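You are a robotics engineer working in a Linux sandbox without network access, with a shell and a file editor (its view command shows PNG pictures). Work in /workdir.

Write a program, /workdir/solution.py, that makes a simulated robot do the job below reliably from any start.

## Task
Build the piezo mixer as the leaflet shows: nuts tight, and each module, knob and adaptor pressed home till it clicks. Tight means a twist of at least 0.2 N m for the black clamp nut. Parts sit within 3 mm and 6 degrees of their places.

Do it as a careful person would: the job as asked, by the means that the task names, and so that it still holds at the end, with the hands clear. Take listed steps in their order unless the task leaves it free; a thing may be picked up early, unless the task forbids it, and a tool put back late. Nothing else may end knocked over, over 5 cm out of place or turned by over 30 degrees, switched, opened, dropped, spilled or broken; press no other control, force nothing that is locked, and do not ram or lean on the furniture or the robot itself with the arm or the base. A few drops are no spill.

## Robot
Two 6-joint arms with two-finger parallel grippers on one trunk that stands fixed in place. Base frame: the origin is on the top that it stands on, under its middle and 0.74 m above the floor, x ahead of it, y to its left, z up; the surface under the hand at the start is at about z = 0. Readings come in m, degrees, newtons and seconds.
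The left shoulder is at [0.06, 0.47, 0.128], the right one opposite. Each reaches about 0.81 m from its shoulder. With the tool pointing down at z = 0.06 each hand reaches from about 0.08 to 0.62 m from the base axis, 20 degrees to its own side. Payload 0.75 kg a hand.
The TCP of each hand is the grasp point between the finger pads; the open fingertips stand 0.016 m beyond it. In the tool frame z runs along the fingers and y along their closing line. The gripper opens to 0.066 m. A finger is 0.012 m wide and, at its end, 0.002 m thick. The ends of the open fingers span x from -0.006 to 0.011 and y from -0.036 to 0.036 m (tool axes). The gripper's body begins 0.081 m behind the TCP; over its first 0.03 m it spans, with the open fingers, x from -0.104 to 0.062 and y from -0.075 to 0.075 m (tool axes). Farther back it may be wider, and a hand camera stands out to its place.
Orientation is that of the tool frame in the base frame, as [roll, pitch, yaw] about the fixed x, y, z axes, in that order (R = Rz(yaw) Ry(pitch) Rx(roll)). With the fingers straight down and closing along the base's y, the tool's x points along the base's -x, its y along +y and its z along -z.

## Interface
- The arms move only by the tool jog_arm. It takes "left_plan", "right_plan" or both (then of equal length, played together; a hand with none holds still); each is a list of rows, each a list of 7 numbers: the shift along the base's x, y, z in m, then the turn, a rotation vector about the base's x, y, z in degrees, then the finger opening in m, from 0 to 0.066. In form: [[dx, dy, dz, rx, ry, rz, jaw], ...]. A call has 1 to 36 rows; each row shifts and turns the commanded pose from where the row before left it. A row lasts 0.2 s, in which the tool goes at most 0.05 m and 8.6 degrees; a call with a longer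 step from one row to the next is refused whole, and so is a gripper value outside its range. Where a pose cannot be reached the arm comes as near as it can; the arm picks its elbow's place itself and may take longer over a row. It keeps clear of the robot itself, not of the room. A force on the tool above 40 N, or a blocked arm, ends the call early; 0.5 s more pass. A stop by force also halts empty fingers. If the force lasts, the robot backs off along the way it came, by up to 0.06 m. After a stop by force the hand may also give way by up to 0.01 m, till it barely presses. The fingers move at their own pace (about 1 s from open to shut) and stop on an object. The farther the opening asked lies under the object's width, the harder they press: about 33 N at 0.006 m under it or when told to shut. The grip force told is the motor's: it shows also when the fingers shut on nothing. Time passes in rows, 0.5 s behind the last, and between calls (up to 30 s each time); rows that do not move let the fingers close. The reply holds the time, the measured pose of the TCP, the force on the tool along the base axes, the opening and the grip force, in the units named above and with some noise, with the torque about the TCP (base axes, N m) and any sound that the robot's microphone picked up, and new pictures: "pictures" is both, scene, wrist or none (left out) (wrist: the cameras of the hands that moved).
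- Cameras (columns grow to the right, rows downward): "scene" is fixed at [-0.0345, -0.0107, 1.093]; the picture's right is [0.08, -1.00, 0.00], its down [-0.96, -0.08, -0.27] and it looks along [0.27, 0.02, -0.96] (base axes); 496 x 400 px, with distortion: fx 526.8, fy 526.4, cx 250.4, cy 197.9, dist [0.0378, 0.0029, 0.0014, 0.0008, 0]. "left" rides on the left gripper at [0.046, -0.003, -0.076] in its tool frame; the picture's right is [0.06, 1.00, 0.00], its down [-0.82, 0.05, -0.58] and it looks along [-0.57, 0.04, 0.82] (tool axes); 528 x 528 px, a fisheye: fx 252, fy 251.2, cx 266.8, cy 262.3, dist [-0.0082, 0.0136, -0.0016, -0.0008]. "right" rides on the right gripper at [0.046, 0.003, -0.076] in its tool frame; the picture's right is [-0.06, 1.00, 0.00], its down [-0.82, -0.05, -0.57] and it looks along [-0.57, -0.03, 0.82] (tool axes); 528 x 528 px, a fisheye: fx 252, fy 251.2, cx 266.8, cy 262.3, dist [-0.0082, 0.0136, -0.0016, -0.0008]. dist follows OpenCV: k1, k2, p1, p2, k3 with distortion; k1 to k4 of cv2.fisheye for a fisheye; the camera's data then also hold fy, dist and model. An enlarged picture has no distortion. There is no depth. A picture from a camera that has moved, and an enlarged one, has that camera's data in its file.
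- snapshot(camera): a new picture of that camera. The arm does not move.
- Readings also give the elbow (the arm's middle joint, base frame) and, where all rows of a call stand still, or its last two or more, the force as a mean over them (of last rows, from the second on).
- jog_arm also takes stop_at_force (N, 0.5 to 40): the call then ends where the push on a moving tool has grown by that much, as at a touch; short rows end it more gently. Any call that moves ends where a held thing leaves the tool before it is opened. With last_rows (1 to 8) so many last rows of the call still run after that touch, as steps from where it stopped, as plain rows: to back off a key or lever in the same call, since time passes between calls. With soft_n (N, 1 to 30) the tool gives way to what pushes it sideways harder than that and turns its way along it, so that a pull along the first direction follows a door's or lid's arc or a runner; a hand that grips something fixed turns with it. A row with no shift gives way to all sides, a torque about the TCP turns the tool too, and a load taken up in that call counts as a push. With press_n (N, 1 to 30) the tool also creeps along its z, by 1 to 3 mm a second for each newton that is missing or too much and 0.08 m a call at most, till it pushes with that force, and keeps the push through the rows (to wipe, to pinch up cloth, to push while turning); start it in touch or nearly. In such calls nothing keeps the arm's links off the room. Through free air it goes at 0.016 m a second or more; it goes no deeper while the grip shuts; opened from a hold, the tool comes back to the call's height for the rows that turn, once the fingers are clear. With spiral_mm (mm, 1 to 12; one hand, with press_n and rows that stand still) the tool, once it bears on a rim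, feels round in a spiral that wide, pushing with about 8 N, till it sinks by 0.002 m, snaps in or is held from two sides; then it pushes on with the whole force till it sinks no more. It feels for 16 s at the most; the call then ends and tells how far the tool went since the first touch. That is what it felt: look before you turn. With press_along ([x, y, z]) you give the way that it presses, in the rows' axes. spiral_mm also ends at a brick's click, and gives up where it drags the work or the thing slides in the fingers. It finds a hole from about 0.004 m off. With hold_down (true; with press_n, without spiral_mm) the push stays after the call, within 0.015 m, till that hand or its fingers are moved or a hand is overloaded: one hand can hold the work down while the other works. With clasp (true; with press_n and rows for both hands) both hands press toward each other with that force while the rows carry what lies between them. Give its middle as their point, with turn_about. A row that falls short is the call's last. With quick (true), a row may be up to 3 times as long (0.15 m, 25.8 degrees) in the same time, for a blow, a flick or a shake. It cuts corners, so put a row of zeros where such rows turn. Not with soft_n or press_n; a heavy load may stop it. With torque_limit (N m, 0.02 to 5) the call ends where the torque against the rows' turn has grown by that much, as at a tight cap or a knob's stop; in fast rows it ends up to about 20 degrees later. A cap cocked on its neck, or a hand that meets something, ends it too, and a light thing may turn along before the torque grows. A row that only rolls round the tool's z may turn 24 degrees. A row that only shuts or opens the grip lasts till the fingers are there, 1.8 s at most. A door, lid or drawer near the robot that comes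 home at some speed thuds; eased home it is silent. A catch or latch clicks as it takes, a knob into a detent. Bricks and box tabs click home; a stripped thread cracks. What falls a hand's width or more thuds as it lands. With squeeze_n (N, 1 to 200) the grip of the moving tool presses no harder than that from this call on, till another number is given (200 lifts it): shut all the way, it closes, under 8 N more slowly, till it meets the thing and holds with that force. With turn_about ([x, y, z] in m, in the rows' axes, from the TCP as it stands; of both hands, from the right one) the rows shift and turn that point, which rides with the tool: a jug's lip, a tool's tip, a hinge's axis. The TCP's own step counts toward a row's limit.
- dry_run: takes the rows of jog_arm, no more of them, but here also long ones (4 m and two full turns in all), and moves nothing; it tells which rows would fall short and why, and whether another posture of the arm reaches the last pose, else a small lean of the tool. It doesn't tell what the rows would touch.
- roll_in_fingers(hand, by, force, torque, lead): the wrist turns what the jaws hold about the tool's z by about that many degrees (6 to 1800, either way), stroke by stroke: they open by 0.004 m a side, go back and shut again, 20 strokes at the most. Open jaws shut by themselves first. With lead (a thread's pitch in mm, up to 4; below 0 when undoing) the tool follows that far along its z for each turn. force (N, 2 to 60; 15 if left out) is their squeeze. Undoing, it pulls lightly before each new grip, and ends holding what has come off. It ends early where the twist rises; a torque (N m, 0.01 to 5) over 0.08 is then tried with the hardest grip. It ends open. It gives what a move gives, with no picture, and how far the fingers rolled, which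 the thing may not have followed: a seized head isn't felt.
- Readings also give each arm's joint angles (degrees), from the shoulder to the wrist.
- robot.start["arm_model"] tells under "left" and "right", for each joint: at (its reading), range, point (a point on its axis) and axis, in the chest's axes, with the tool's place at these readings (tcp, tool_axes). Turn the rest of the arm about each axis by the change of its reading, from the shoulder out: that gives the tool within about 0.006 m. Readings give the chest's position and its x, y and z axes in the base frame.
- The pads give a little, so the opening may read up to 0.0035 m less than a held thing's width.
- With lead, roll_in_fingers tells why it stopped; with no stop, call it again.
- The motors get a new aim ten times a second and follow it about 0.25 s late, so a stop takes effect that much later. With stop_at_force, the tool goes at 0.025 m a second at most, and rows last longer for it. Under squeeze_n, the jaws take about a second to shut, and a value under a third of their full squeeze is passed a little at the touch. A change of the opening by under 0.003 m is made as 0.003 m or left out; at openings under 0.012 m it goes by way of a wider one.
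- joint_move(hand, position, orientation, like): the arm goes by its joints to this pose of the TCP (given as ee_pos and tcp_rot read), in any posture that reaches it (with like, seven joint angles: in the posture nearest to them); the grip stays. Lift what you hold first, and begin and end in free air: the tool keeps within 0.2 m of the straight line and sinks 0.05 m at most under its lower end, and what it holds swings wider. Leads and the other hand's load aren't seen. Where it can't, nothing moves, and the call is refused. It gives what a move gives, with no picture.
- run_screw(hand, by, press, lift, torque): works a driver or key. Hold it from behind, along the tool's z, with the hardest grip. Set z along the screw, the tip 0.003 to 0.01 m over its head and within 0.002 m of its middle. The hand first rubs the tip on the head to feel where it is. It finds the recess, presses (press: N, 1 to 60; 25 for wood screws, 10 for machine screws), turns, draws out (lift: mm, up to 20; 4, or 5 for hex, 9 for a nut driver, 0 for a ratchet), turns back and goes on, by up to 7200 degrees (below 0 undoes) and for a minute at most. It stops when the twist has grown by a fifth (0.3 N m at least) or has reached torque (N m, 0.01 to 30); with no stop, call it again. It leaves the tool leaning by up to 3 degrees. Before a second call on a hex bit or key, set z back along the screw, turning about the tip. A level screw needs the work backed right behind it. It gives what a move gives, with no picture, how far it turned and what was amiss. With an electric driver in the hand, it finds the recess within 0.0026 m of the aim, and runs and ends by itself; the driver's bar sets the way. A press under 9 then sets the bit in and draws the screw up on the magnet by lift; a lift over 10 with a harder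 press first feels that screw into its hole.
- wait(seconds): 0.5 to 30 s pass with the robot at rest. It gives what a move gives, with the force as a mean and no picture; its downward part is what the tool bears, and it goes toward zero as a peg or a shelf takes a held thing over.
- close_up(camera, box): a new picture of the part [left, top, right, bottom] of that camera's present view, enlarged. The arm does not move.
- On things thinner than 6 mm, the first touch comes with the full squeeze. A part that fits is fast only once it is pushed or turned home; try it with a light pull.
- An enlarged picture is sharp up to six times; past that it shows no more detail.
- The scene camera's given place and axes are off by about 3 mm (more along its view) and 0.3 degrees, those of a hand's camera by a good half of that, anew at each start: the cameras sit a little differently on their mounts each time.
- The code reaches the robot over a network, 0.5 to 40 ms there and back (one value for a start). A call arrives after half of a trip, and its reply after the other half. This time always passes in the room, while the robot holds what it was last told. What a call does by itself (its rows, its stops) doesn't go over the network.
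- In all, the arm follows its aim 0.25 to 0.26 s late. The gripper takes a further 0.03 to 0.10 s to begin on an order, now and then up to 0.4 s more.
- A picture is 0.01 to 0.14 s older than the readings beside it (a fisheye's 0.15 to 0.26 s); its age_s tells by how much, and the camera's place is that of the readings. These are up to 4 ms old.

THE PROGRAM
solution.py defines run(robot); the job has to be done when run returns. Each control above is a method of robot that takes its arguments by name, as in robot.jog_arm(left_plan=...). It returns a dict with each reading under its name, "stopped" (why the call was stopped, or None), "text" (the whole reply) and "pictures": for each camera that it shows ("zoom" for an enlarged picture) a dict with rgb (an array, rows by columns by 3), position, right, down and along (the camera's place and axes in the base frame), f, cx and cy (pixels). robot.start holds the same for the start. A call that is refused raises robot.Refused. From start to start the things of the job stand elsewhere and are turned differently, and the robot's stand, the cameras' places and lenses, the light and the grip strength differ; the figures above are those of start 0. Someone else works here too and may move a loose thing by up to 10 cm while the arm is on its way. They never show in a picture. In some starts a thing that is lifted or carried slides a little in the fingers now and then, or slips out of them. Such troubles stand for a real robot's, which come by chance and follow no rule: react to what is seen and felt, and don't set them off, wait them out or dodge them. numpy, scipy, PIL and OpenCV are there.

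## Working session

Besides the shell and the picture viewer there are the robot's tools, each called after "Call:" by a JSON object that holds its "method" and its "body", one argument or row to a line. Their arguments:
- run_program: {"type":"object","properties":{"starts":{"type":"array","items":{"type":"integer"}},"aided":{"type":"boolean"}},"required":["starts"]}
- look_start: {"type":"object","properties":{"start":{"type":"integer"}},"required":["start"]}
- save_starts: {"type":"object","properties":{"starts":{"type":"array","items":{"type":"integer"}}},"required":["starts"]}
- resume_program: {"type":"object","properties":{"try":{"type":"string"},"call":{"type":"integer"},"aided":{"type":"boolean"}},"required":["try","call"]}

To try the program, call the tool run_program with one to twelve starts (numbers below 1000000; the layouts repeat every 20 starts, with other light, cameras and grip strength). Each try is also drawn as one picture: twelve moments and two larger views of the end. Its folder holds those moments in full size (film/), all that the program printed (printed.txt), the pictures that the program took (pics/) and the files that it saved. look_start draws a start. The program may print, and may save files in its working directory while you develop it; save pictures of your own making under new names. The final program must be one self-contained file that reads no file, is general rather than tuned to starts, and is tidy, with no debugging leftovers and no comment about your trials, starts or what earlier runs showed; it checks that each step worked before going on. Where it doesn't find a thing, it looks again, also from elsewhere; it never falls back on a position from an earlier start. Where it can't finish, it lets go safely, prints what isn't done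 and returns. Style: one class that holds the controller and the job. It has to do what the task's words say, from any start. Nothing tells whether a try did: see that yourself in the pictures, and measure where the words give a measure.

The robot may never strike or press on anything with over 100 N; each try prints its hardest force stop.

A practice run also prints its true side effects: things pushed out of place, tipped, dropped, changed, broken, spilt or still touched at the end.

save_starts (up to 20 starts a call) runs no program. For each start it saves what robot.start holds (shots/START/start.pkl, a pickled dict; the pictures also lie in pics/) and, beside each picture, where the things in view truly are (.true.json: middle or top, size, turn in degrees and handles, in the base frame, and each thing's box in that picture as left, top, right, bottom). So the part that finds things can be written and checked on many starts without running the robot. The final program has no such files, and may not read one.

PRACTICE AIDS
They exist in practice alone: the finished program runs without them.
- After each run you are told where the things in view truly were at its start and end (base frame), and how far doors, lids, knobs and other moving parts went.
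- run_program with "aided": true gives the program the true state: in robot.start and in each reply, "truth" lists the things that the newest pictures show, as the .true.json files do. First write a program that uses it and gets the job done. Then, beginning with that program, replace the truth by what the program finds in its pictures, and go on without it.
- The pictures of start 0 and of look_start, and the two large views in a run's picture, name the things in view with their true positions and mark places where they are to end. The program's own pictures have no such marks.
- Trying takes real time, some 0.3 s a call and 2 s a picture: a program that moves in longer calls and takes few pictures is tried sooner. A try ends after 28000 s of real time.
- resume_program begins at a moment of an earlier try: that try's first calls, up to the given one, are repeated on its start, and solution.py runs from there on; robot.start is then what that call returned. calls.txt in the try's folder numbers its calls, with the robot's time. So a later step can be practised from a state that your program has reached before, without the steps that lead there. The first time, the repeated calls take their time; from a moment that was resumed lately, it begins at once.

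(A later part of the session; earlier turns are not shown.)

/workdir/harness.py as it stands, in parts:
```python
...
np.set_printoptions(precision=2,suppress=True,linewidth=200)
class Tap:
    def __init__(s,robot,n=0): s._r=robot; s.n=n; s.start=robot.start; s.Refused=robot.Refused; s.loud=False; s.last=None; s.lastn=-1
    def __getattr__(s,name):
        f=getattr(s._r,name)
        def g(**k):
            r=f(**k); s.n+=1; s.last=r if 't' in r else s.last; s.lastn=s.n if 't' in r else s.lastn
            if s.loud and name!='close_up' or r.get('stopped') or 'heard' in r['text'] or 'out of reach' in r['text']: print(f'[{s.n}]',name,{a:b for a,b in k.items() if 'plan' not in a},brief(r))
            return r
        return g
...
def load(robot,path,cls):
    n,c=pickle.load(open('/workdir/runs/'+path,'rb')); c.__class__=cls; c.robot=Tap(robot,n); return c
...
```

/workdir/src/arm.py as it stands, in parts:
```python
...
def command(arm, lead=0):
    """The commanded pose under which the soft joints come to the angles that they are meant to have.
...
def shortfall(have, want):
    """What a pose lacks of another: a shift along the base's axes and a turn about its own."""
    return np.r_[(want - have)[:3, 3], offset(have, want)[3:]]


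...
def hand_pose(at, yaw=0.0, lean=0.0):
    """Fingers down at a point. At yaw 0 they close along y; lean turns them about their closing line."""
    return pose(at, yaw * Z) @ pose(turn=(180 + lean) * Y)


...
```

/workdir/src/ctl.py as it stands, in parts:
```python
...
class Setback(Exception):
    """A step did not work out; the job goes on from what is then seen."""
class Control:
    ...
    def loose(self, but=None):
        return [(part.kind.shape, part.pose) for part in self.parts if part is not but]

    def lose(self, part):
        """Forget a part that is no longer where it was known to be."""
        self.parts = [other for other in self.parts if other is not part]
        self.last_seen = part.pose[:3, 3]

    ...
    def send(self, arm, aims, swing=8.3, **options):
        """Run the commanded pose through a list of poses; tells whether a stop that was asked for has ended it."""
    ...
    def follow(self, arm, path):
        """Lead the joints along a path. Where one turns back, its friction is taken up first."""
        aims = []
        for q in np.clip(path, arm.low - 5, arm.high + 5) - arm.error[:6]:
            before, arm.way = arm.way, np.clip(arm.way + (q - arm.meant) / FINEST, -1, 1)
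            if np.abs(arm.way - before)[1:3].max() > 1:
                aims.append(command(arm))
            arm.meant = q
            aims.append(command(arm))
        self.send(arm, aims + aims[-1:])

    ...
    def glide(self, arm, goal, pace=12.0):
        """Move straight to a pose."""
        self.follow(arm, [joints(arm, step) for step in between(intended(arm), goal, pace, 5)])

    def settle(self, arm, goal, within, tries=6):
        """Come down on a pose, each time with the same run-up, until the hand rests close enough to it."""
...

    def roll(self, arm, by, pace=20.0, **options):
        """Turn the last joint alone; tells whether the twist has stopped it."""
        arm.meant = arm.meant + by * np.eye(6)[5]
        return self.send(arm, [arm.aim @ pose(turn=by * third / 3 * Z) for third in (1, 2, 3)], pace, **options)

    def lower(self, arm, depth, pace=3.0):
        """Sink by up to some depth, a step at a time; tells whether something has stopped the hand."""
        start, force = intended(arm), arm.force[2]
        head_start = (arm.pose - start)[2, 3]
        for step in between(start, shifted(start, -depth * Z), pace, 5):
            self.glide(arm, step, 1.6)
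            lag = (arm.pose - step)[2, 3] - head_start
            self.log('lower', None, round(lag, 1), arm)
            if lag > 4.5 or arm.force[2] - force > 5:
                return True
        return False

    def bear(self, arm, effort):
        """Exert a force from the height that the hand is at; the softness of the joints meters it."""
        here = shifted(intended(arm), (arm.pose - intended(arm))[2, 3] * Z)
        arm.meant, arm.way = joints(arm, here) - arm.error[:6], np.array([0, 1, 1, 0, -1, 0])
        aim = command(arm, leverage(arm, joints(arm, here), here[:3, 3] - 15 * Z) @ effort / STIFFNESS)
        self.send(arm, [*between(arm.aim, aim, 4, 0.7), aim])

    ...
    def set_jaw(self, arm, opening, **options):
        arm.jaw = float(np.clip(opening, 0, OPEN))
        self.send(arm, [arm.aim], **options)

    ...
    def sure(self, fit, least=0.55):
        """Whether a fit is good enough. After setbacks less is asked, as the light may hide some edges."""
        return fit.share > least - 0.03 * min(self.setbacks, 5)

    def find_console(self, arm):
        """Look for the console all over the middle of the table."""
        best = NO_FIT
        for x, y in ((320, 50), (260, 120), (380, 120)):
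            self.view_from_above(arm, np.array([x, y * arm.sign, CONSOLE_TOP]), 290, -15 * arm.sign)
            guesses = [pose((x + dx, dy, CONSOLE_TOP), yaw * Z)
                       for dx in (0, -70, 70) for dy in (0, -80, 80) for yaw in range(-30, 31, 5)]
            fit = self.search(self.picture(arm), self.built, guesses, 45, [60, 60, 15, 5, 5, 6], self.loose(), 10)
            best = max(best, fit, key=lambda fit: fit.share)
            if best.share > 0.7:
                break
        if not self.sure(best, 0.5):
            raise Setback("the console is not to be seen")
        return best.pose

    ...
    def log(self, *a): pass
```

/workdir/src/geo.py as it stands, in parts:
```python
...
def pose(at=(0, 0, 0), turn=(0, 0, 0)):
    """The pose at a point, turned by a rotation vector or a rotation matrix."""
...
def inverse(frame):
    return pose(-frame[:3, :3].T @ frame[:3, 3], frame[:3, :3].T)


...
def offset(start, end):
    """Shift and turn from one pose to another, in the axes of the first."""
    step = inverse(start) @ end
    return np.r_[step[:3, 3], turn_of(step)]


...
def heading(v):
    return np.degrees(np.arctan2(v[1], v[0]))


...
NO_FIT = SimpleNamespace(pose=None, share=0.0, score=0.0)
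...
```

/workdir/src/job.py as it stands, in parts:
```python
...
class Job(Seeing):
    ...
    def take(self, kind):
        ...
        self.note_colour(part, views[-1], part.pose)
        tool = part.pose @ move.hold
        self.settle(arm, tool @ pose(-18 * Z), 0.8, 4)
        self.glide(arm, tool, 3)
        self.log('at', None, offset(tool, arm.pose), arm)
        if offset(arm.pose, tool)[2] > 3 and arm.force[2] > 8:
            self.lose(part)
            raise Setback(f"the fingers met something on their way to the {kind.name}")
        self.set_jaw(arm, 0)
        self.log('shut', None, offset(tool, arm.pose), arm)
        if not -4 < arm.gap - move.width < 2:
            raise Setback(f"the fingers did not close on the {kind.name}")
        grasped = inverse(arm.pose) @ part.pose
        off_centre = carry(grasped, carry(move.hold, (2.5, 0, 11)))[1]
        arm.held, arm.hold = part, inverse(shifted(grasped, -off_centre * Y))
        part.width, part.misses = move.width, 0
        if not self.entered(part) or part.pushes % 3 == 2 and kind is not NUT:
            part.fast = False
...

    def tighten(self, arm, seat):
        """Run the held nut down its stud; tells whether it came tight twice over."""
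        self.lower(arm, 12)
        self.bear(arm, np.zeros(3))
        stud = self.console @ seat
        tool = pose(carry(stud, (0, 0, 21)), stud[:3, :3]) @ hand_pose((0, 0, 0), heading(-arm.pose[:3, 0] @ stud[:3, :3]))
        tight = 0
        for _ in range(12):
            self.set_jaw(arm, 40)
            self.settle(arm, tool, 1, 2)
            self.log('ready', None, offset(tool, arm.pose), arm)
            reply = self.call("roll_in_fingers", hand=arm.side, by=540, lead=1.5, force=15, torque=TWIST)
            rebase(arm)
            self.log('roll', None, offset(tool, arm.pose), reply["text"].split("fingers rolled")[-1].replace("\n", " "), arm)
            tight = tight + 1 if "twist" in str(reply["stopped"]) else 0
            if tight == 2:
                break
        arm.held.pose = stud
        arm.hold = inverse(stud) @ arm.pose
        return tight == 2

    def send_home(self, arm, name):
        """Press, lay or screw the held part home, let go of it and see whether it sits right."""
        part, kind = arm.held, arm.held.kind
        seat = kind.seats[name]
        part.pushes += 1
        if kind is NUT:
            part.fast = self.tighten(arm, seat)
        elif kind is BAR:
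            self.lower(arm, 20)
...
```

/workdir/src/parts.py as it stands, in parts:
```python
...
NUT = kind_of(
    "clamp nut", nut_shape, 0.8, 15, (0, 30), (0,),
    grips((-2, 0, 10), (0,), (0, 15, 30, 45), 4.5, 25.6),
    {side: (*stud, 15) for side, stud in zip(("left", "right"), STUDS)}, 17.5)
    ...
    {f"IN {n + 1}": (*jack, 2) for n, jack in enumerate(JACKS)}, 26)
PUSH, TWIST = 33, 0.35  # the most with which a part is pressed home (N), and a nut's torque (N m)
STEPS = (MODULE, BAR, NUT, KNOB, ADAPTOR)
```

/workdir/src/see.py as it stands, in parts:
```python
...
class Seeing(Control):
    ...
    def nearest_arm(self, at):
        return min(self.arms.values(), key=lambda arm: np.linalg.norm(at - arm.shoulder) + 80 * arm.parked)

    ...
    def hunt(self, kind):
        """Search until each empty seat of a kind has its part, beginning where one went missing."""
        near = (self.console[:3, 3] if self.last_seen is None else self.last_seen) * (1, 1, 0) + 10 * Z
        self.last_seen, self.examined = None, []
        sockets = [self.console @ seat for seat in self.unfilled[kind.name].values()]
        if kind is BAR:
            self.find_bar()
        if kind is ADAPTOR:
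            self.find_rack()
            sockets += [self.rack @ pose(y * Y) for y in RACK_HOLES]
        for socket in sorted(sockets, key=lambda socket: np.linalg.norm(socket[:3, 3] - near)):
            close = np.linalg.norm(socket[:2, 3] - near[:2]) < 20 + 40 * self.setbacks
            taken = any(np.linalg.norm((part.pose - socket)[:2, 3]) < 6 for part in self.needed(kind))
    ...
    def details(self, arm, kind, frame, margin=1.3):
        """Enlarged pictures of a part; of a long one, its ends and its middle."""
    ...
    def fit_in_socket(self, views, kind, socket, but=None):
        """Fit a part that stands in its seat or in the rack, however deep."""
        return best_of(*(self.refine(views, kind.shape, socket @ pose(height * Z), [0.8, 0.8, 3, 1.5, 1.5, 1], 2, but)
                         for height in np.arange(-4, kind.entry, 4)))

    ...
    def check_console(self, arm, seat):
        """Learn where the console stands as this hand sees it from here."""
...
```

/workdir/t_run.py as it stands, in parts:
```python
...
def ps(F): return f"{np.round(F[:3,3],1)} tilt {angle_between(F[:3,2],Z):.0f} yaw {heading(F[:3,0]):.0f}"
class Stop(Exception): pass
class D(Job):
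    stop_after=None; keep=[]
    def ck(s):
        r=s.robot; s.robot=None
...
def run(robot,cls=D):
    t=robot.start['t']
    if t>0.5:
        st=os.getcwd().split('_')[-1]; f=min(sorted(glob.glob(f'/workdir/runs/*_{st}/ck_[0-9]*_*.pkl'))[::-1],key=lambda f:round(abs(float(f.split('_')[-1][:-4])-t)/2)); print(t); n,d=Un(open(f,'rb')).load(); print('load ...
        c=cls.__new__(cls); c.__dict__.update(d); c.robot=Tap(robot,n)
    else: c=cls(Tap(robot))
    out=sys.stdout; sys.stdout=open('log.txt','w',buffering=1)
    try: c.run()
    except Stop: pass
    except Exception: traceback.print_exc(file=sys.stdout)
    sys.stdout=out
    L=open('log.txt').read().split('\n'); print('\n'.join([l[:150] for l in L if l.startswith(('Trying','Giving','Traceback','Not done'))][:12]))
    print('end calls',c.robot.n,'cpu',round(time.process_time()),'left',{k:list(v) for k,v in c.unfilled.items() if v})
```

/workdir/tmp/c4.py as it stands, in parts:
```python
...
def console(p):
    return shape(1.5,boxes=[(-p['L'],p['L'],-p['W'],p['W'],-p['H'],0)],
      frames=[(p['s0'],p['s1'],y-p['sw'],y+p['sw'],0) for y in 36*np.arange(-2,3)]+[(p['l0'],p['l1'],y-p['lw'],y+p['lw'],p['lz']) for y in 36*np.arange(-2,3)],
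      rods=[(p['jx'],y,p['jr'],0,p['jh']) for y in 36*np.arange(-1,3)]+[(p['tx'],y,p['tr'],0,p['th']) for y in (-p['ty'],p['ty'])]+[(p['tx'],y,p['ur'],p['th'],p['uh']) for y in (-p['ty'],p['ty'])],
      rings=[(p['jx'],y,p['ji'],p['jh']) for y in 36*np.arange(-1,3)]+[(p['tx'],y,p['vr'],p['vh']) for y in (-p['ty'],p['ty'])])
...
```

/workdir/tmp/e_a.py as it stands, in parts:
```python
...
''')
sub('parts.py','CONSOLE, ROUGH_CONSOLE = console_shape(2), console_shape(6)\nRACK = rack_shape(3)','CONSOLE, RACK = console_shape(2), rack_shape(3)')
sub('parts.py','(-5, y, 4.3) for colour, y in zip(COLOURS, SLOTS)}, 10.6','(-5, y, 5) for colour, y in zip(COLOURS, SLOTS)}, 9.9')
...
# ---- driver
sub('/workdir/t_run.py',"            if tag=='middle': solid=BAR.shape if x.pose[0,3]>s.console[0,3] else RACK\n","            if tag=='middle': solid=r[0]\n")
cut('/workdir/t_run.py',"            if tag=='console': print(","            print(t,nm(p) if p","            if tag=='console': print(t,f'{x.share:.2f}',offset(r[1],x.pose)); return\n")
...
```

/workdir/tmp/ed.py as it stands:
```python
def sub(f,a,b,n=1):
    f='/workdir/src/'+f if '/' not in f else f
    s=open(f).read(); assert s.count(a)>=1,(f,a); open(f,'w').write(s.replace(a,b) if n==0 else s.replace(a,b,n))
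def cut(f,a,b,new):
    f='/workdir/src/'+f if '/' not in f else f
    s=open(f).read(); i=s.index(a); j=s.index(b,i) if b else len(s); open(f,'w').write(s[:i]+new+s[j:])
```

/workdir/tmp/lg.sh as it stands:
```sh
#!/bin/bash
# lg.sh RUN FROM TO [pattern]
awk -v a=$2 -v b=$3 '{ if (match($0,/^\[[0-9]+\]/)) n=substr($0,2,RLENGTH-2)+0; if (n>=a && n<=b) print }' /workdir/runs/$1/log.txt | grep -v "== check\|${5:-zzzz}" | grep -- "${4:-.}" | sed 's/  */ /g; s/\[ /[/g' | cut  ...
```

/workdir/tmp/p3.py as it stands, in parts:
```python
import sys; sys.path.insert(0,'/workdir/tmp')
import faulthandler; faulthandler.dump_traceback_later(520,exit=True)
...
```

```bash
cd /workdir; cat > tmp/e1.py <<'E'
import sys; sys.path.insert(0,'/workdir/tmp')
from ed import *
# dev cap
sub('/workdir/harness.py',"class Tap:\n","class Stop(Exception): pass\nclass Tap:\n    calls=1500; secs=3700\n")
sub('/workdir/harness.py',"            r=f(**k);","            if s.n>s.calls or s.last and s.last['t']>s.secs: print('Giving up: CAP'); raise Stop()\n            r=f(**k);")
sub('/workdir/t_run.py',"class Stop(Exception): pass\n","")
sub('/workdir/t_run.py',"'cpu',round(time.process_time()),","'t',round(c.robot.last['t']),'cpu',round(time.process_time()),'rss',__import__('resource').getrusage(0).ru_maxrss//1024,")
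# relax
sub('ctl.py','''    def roll(self, arm''','''    def relax(self, arm):
        """Stop leaning on the joints' friction, which gives way as soon as the fingers or the wrist shake the arm."""
        arm.way = 0.15 * arm.way
        self.send(arm, [command(arm)])

    def roll(self, arm''')
sub('ctl.py','''        best = NO_FIT
        for x, y in ((320''','''        best, spread = NO_FIT, [60, 60, 1.5, 0.3, 0.3, 6] if arm.fixes else [60, 60, 15, 5, 5, 6]
        for x, y in ((320''')
sub('ctl.py',"guesses, 45, [60, 60, 15, 5, 5, 6], self.loose(), 10)","guesses, 45, spread, self.loose(), 10)")
sub('see.py','''        sockets = [self.console @ seat for''','''        if np.linalg.norm(near[:2] - self.console[:2, 3]) < 160:
            self.console = self.find_console(self.nearest_arm(near))
        sockets = [self.console @ seat for''')
sub('job.py','''        self.set_jaw(arm, 0)
        self.log('shut\'''','''        self.relax(arm)
        self.set_jaw(arm, 0)
        self.log('shut\'''')
cut('job.py','    def tighten(','    def send_home','''    def regrip(self, arm, part, seat):
        """Let go of a nut on its stud, turn the wrist back and grip it anew; tells how high it stands over its seat."""
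        def grip(rise):
            stud = self.console @ seat
            tips = max(offset(stud, part.pose)[2], 1) + 6.5
            return stud @ hand_pose((0, 0, tips + 16 + rise), heading(-arm.pose[:3, 0] @ stud[:3, :3]))

        self.set_jaw(arm, part.width + 12)
        self.glide(arm, grip(8), 4)
        self.roll(arm, -STROKE / 2 - arm.meant[5])
        self.check_console(arm, seat)
        views = self.details(arm, NUT, part.pose, 1.4)
        fit = self.fit_in_socket(views, NUT, self.console @ seat, part)
        miss = offset(self.console @ seat, fit.pose)
        self.log('nut', views[-1], fit, part, miss)
        if not self.sure(fit):
            self.lose(part)
            raise Setback("the clamp nut is not to be seen on its stud")
        part.pose = fit.pose
        self.settle(arm, grip(0), 0.7, 3)
        self.relax(arm)
        self.set_jaw(arm, 0)
        self.log('shut', None, shortfall(arm.pose, grip(0)), arm)
        if abs(arm.gap - part.width) > 4:
            raise Setback("the fingers did not close on the clamp nut")
        return miss[2]

    def tighten(self, arm, seat):
        """Run the held nut down its stud, stroke by stroke; tells whether it came tight."""
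        self.lower(arm, 12)
        self.bear(arm, np.zeros(3))
        part, arm.held = arm.held, None
        stopped = tight = False
        for _ in range(16):
            height, twists, start = self.regrip(arm, part, seat), [], arm.pose
            if height < (2.5 if stopped else 0):
                for _ in range(8):
                    self.roll(arm, 10)
                    twists.append(arm.twist)
                tight = np.sort(twists)[-2] > TWIST
                self.log('twists', None, np.round(twists, 2), shortfall(arm.pose, start)[:3], arm)
            if tight:
                break
            stopped = self.roll(arm, STROKE / 2 - arm.meant[5], 12, torque_limit=0.15)
            self.log('stroke', None, stopped, round(arm.meant[5]), shortfall(arm.pose, start)[:3], arm.twist, arm)
        arm.held, arm.hold = part, inverse(part.pose) @ arm.pose
        return tight

''')
sub('parts.py',"PUSH, TWIST = 33, 0.35  # the most with which a part is pressed home (N), and a nut's torque (N m)","""PUSH = 33     # the most with which a part is pressed home, N
TWIST = 0.27  # what a tight nut must withstand by the wrist's reading, N m
STROKE = 320  # how far the wrist turns a nut with one grip""")
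E
python tmp/e1.py; cat > solution.py <<'E'
import sys; sys.path.insert(0,'/workdir')
from t_run import *
D.stop_after=None
E
python -c "
import solution, resource; print(resource.getrusage(0).ru_maxrss//1024)
import pickle; s=pickle.load(open('shots/0/start.pkl','rb')); print(s['arm_model']['left']['range'])"; free -m; nproc; cat tmp/p3.py | head -30; ls runs/035_start13/ck*
```

```text
93
[[-175.0, 175.0], [-104.0, 70.0], [0.0, 0.0], [2.0, 178.0], [-175.0, 175.0], [-105.0, 126.0], [-175.0, 175.0]]
               total        used        free      shared  buff/cache   available
Mem:            3984         409        3440          13         375        3575
Swap:              0           0           0
2
import sys; sys.path.insert(0,'/workdir/tmp')
import faulthandler; faulthandler.dump_traceback_later(520,exit=True)
src=open('/workdir/tmp/p1.py').read().replace('range(20)',sys.argv[1])
exec(src)
runs/035_start13/ck_1017_3503.6.pkl
runs/035_start13/ck_1026_3515.9.pkl
runs/035_start13/ck_163_509.4.pkl
runs/035_start13/ck_175_546.3.pkl
runs/035_start13/ck_199_594.2.pkl
runs/035_start13/ck_213_631.5.pkl
runs/035_start13/ck_225_654.0.pkl
runs/035_start13/ck_237_694.6.pkl
runs/035_start13/ck_259_732.6.pkl
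runs/035_start13/ck_272_772.0.pkl
runs/035_start13/ck_287_801.8.pkl
runs/035_start13/ck_299_843.6.pkl
runs/035_start13/ck_322_884.2.pkl
runs/035_start13/ck_336_926.1.pkl
runs/035_start13/ck_351_960.2.pkl
runs/035_start13/ck_359_980.6.pkl
runs/035_start13/ck_381_1022.5.pkl
runs/035_start13/ck_393_1054.7.pkl
runs/035_start13/ck_406_1079.1.pkl
runs/035_start13/ck_415_1104.3.pkl
runs/035_start13/ck_419_1121.4.pkl
runs/035_start13/ck_433_1142.5.pkl
runs/035_start13/ck_445_1178.9.pkl
runs/035_start13/ck_470_1233.2.pkl
runs/035_start13/ck_485_1272.6.pkl
runs/035_start13/ck_512_1317.3.pkl
runs/035_start13/ck_524_1342.1.pkl
runs/035_start13/ck_569_1765.5.pkl
runs/035_start13/ck_581_1790.7.pkl
runs/035_start13/ck_594_1813.2.pkl
runs/035_start13/ck_607_1856.1.pkl
runs/035_start13/ck_678_2506.2.pkl
runs/035_start13/ck_685_2518.6.pkl
runs/035_start13/ck_720_2875.9.pkl
runs/035_start13/ck_731_2911.7.pkl
runs/035_start13/ck_752_2949.6.pkl
runs/035_start13/ck_766_2987.9.pkl
runs/035_start13/ck_787_3032.4.pkl
runs/035_start13/ck_798_3062.5.pkl
runs/035_start13/ck_818_3100.6.pkl
runs/035_start13/ck_827_3122.5.pkl
runs/035_start13/ck_852_3180.7.pkl
runs/035_start13/ck_866_3221.0.pkl
runs/035_start13/ck_880_3249.1.pkl
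runs/035_start13/ck_888_3271.8.pkl
runs/035_start13/ck_913_3324.1.pkl
runs/035_start13/ck_925_3348.7.pkl
runs/035_start13/ck_950_3390.9.pkl
runs/035_start13/ck_961_3409.2.pkl
runs/035_start13/ck_988_3457.2.pkl
runs/035_start13/ck_997_3471.6.pkl
```

```bash
cd /workdir; cat > tmp/e1.py <<'E'
import sys; sys.path.insert(0,'/workdir/tmp')
from ed import *
cut('ctl.py','''        arm.meant = arm.meant + by * np.eye(6)[5]''','''    def lower''','''        aims = []
        for _ in range(3):
            arm.meant = arm.meant + by / 3 * np.eye(6)[5]
            aims.append(command(arm))
        return self.send(arm, aims, pace, **options)

''')
E
python tmp/e1.py; cat > solution.py <<'E'
import sys; sys.path.insert(0,'/workdir')
from t_run import *
D.stop_after='clamp nut'; Tap.calls=800
E
python -c "import solution"
```

```text
(no output)
```

Call:
{"method": "resume_program", "body": {
  "try": "035_start13",
  "call": 524,
  "aided": true
}}

```text
start 13: the program ran to its end; ended at 1872 s after 277 calls; force stops 0; side effects: mx nut1 is still touched; picture: runs/037_start13/film.png
truly, at the start (base frame, m): locking bar middle [0.448, -0.04, 0.021], turned -90.0 degrees; red module middle [0.374, 0.305, 0.023], turned 65.0 degrees; yellow module middle [0.414, -0.244, 0.025], turned -153.0 degrees; green module middle [0.465, 0.226, 0.025], turned 76.0 degrees; blue module middle [0.489, -0.363, 0.021], turned -29.0 degrees; white module middle [0.37, 0.13, 0.032], turned -86.0 degrees; red gain knob middle [0.181, 0.259, 0.018], turned -62.0 degrees; yellow gain knob middle [0.302, 0.235, 0.018], turned -125.0 degrees; green gain knob middle [0.298, -0.4, 0.009], turned -175.0 degrees; blue gain knob middle [0.295, 0.128, 0.018], turned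 -97.0 degrees; white master knob middle [0.211, -0.331, 0.018], turned 50.0 degrees; gold jack adaptor middle [0.199, 0.026, 0.041], turned -88.0 degrees; gold jack adaptor middle [0.199, -0.018, 0.041], turned -89.0 degrees; gold jack adaptor middle [0.199, -0.062, 0.041], turned -91.0 degrees; gold jack adaptor middle [0.199, -0.106, 0.041], turned -91.0 degrees; black clamp nut middle [0.368, -0.33, 0.016], turned -178.0 degrees
truly, at the end (base frame, m): locking bar middle [0.378, -0.045, 0.055], turned -93.0 degrees; red module middle [0.345, 0.029, 0.042], turned -93.0 degrees; yellow module middle [0.343, -0.007, 0.042], turned -93.0 degrees; green module middle [0.341, -0.043, 0.042], turned -93.0 degrees; blue module middle [0.339, -0.079, 0.042], turned -93.0 degrees; white module middle [0.337, -0.115, 0.042], turned -93.0 degrees; red gain knob middle [0.181, 0.259, 0.018], turned -62.0 degrees; yellow gain knob middle [0.302, 0.235, 0.018], turned -125.0 degrees; green gain knob middle [0.298, -0.4, 0.009], turned -175.0 degrees; blue gain knob middle [0.295, 0.128, 0.018], turned -97.0 degrees; white master knob middle [0.211, -0.331, 0.018], turned 50.0 degrees; gold jack adaptor middle [0.199, 0.026, 0.041], turned -88.0 degrees; gold jack adaptor middle [0.199, -0.018, 0.041], turned -89.0 degrees; gold jack adaptor middle [0.199, -0.062, 0.041], turned -91.0 degrees; gold jack adaptor middle [0.199, -0.106, 0.041], turned -91.0 degrees; black clamp nut middle [0.371, -0.151, 0.068], turned -144.0 degrees
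1342.1
loaded /workdir/runs/035_start13/ck_524_1342.1.pkl
Trying again: the left hand stopped: stopped in row 3 (left hand): the held thing left the tool; the commanded pose is now the measured one.
Giving up: CAP
end calls 801 t 1872 cpu 18 rss 118 left {'clamp nut': ['left'], 'knob': ['red', 'yellow', 'green', 'blue', 'white'], 'adaptor': ['IN 1', 'IN 2', 'IN 3', 'IN 4']}
```

```bash
cd /workdir; tmp/lg.sh 037_start13 0 2000 . "console" | sed 's/clamp nut //; s/tilt.*d \[[^]]*\]//' | cut -c1-130
```

```text
[524] move right w25.6 tilt 0->0 cost 12 right
[526] held 0.76/48 [379.8 -142. 109.6]  0.76/48 0.77/49
[530] held 0.77/50 [381. -143.7 88.7]  0.77/50 0.77/50
[538] over [-0.05 0.43 0.78 0.06 0.21 -0.05] F [-0.2 0.7 2.2] gap 24.2
[539] in [0.13 -0.15 0.57 0.1 0.21 -0.02] F [0.9 1.6 2.1] gap 24.2
[548] nut 0.83/79 [381.3 -144.5 66.9]  [-0.1 -0.54 6.08 0.38 -0.33 0. ]
[551] shut [-0.28 0.2 0.8 0.16 0.1 0. ] F [1.2 0.3 -0.1] gap 24.7
[552] stroke False 160 [0.41 0.93 1.05] 0.01 F [-1.3 -0.7 0.1] gap 24.7
[557] nut 0.80/74 [380.4 -144.9 66.1]  [-0.37 -0.3 5.46 0.36 -0.35 0. ]
[561] shut [0.51 0.3 -0.23 0.13 0.26 0. ] F [-0.7 -0.6 -0.4] gap 24.7
[562] stroke False 160 [0.12 1.1 0.73] 0.05 F [-2.6 -1.8 0.1] gap 24.7
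[567] nut 0.82/77 [378.8 -144.8 65.3]  [-0.42 -0.09 3.75 0.34 -0.24 0. ]
[571] shut [-0.01 0.88 -0.17 -0.23 -0.09 0. ] F [-0.7 0.4 0.8] gap 24.2
[572] stroke False 160 [1.3 1.61 0.61] 0.06 F [-3.5 -3.5 -0.8] gap 24.2
[577] nut 0.81/76 [377.4 -146.5 64.3]  [-0.56 0.03 3.47 0.2 -0.5 0. ]
[582] shut [-0.43 -0.52 -0.13 -0.2 -0.02 0. ] F [1.2 1.4 0.2] gap 24.7
[583] stroke False 160 [1.01 0.42 0.94] -0.03 F [-0.2 -0.7 -0.2] gap 24.7
[588] nut 0.82/78 [375.8 -146.7 63.6]  [-0.11 -0.01 3.1 0.44 -0.6 0. ]
[591] shut [-0.34 0.34 -0.48 -0.46 -0.07 0. ] F [-1.3 -2.4 0.2] gap 24.7
[592] stroke False 160 [1.21 1.04 0.74] 0.03 F [-4.5 -5.6 -0.2] gap 24.7
[597] nut 0.84/76 [374.2 -147.9 62.6]  [0.14 -0.31 2.05 0.37 -0.56 0. ]
[601] shut [0.08 0.44 0.78 -0.08 0.49 -0. ] F [1.7 1.8 1.1] gap 24.5
[602] stroke False 160 [0.48 1.24 0.81] 0.09 F [-3.4 -4. -1.7] gap 24.5
[607] nut 0.85/75 [372.7 -149.1 61.4]  [0.02 0.14 0.81 0.12 -0.22 0. ]
[610] shut [0.51 -0.37 0.3 -0.26 0.32 -0. ] F [-0.5 0.1 -0.2] gap 24.7
[611] jog_arm {'torque_limit': 0.15} stopped in row 24 (right hand): the torque grew by the amount asked; the commanded pose is no
[611] stroke True 108 [-1.4 1.18 0.66] -0.25 F [1.3 1.7 -0.3] gap 24.7
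[616] nut 0.86/77 [371.5 -148.8 60.9]  [-0.21 -0.05 0.65 0.2 -0.26 0. ]
[620] shut [-0.5 0.39 0.52 0.16 0.08 0. ] F [0.4 -0.2 0.5] gap 24.7
[628] twists [0.2 0.35 0.43 0.49 0.36 0.32 0.08 0.09] [-4.51 7.33 0.22] F [-1.4 -8.3 5.9] gap 21.1
[628] home [-0.21 -0.05 0.65 0.2 -0.26 0. ] F [-1.4 -8.3 5.9] gap 21.1 True
[632] seated 0.81/68 [369.7 -148.9 60.8]  [-0.95 0.01 0.36 0.14 -1.04 0. ] [0. 0. 0. 0.]
[632] move right w25.6 tilt 3->0 cost 26 [100.6 -86.4 -0. ] tilt 0 yaw 90
[636] near 0.79/66 [266.5 -335.6 9.1] 
[640] at [-0.84 -0.37 -0.79 -0.13 -0.26 0.47] F [0.1 0. 2.5] gap 40.1
[642] shut [-0.34 -0.26 -0.7 -0.14 -0.19 -0.03] F [1.3 0.9 0.3] gap 24.7
[644] held 0.81/58 [267.4 -335.5 61.2]  0.81/58 0.81/59
[644] move right w25.6 tilt 1->0 cost 25 [100.6 -86.4 -0. ] tilt 0 yaw -15
[647] held 0.75/47 [100.4 -84.9 50.9]  0.75/47 0.75/47
[654] down [100.72 -87.65 -0.77] F [0.6 0.2 7.6] gap 24.7
[656] move left w25.6 tilt 0->1 cost 13 left
[663] near 0.79/67 [102.9 -90.8 -1.1] 
[668] at [-0.45 -0.44 -1.74 0.03 -0.42 0.07] F [0.6 -2.3 2.6] gap 34.1
[670] shut [-2.12 -0.46 -6.81 0.03 -0.62 0.06] F [-0.5 0.4 2.4] gap 24.5
[672] held 0.74/47 [101.6 -92.8 52.2]  0.74/47 0.75/50
[672] move left w25.6 tilt 2->0 cost 12 left
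[674] held 0.76/50 [382.6 60.8 115.4]  0.76/50 0.76/51
[678] held 0.78/54 [382.9 62.4 90.5]  0.78/54 0.78/55
[681] over [-0.12 0.33 0.51 -0.09 0.14 -0.05] F [-1.6 3. 1.4] gap 24.5
[682] in [0.46 -0.41 0.51 -0.09 0.04 -0.03] F [2.1 -1.6 2.4] gap 24.5
[691] nut 0.81/75 [382.1 64.1 66.4]  [-0.24 0.96 7.34 -0.46 -0.12 -0. ]
[696] shut [0.97 -0.69 0.41 -0.03 0.01 -0. ] F [-0.3 0.4 0. ] gap 24.0
[697] stroke False 160 [0.1 -0.2 0.78] 0.03 F [-0.9 0.3 0.3] gap 24.0
[702] nut 0.82/80 [381.7 63.6 65.8]  [0.76 0.6 4.87 -0.12 0.33 0. ]
[706] shut [-0.25 -0.35 -0.55 -0.13 0.06 -0. ] F [-0.8 2.1 0.7] gap 24.7
[707] stroke False 160 [-0.19 -0.3 0.5 ] 0.03 F [-0.9 1.2 -0.1] gap 24.7
[712] nut 0.84/78 [381.5 63.4 64.7]  [-0.6 0.4 4.63 -0.06 -0.47 -0. ]
[717] shut [0.77 -0.05 -0.22 -0.04 -0.02 0. ] F [-1.1 2.1 -0.4] gap 24.7
[718] stroke False 160 [-0.51 -0.2 0.58] 0.01 F [-3.3 3.9 -0.2] gap 24.5
[723] nut 0.82/77 [381.6 63.5 64. ]  [-1.35 0.58 4.49 -0.44 -0.89 -0. ]
[728] shut [1.05 1.1 -0.59 -0.17 -0.1 0. ] F [0.8 -3.6 0.3] gap 24.2
[729] stroke False 160 [-1.2 -0.81 0.07] -0.02 F [1.3 -2. 2.4] gap 24.2
[734] nut 0.84/77 [381.5 62.9 62.8]  [-0.95 0.14 2.73 -0.16 -0.9 -0. ]
[739] shut [0.79 0.62 0.27 0.14 0.07 0. ] F [-4.1 4.2 0.2] gap 25.0
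[740] stroke False 160 [-0.9 -0.5 0.59] 0.04 F [0.7 0.5 0.4] gap 24.7
[745] nut 0.88/91 [382.1 63.2 62.1]  [-0.98 0.54 1.99 -0.2 -0.87 -0. ]
[750] shut [1.08 1.29 -0.16 0.07 -0.05 -0. ] F [0.3 -0.8 -0.1] gap 24.2
[751] stroke False 160 [-1.89 -0.51 0.79] 0.02 F [-0.4 0.3 -0.3] gap 24.0
[756] nut 0.78/69 [383. 62.8 61.8]  [-0.91 1.11 3.06 -0.55 -1.1 -0.01]
[761] shut [0.92 1.11 -3.33 -0.09 -0.38 0. ] F [1. -1.1 0.8] gap 24.5
[762] jog_arm {'torque_limit': 0.15} stopped in row 24 (left hand): the torque grew by the amount asked; the commanded pose is now
[762] stroke True 107 [-2.68 -3.22 0.23] -0.24 F [-2. 2.6 -0.3] gap 24.2
[767] nut 0.86/83 [383.5 62.6 60.2]  [-0.53 0.59 -1.23 -0.03 -0.57 0. ]
[771] shut [0.41 0.43 -1.23 0.3 -0.06 -0. ] F [-2.4 1.8 -0.1] gap 24.5
[777] jog_arm {} stopped in row 3 (left hand): the held thing left the tool; the commanded pose is now the measured one
Trying again: the left hand stopped: stopped in row 3 (left hand): the held thing left the tool; the commanded pose is now the mea
[779] move left w25.6 tilt 0->1 cost 13 left
[782] near 0.79/60 [383.4 64.1 60.1] 
[786] at [-0.3 0.11 -0.7 0.22 0.05 0.18] F [1. -0.2 2.3] gap 40.1
[788] shut [-0.19 -0.42 0.1 0.12 -0.05 0.18] F [4.3 -4.2 2.9] gap 24.7
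[796] nut 0.86/77 [383.4 64.3 60.6]  [-0.88 0.05 0.81 -0.05 -0.7 0. ]
[801] shut [1.4 0.54 -1.24 0.04 -0.06 -0. ] F [-3.1 1.1 0. ] gap 24.2
Giving up: CAP
```

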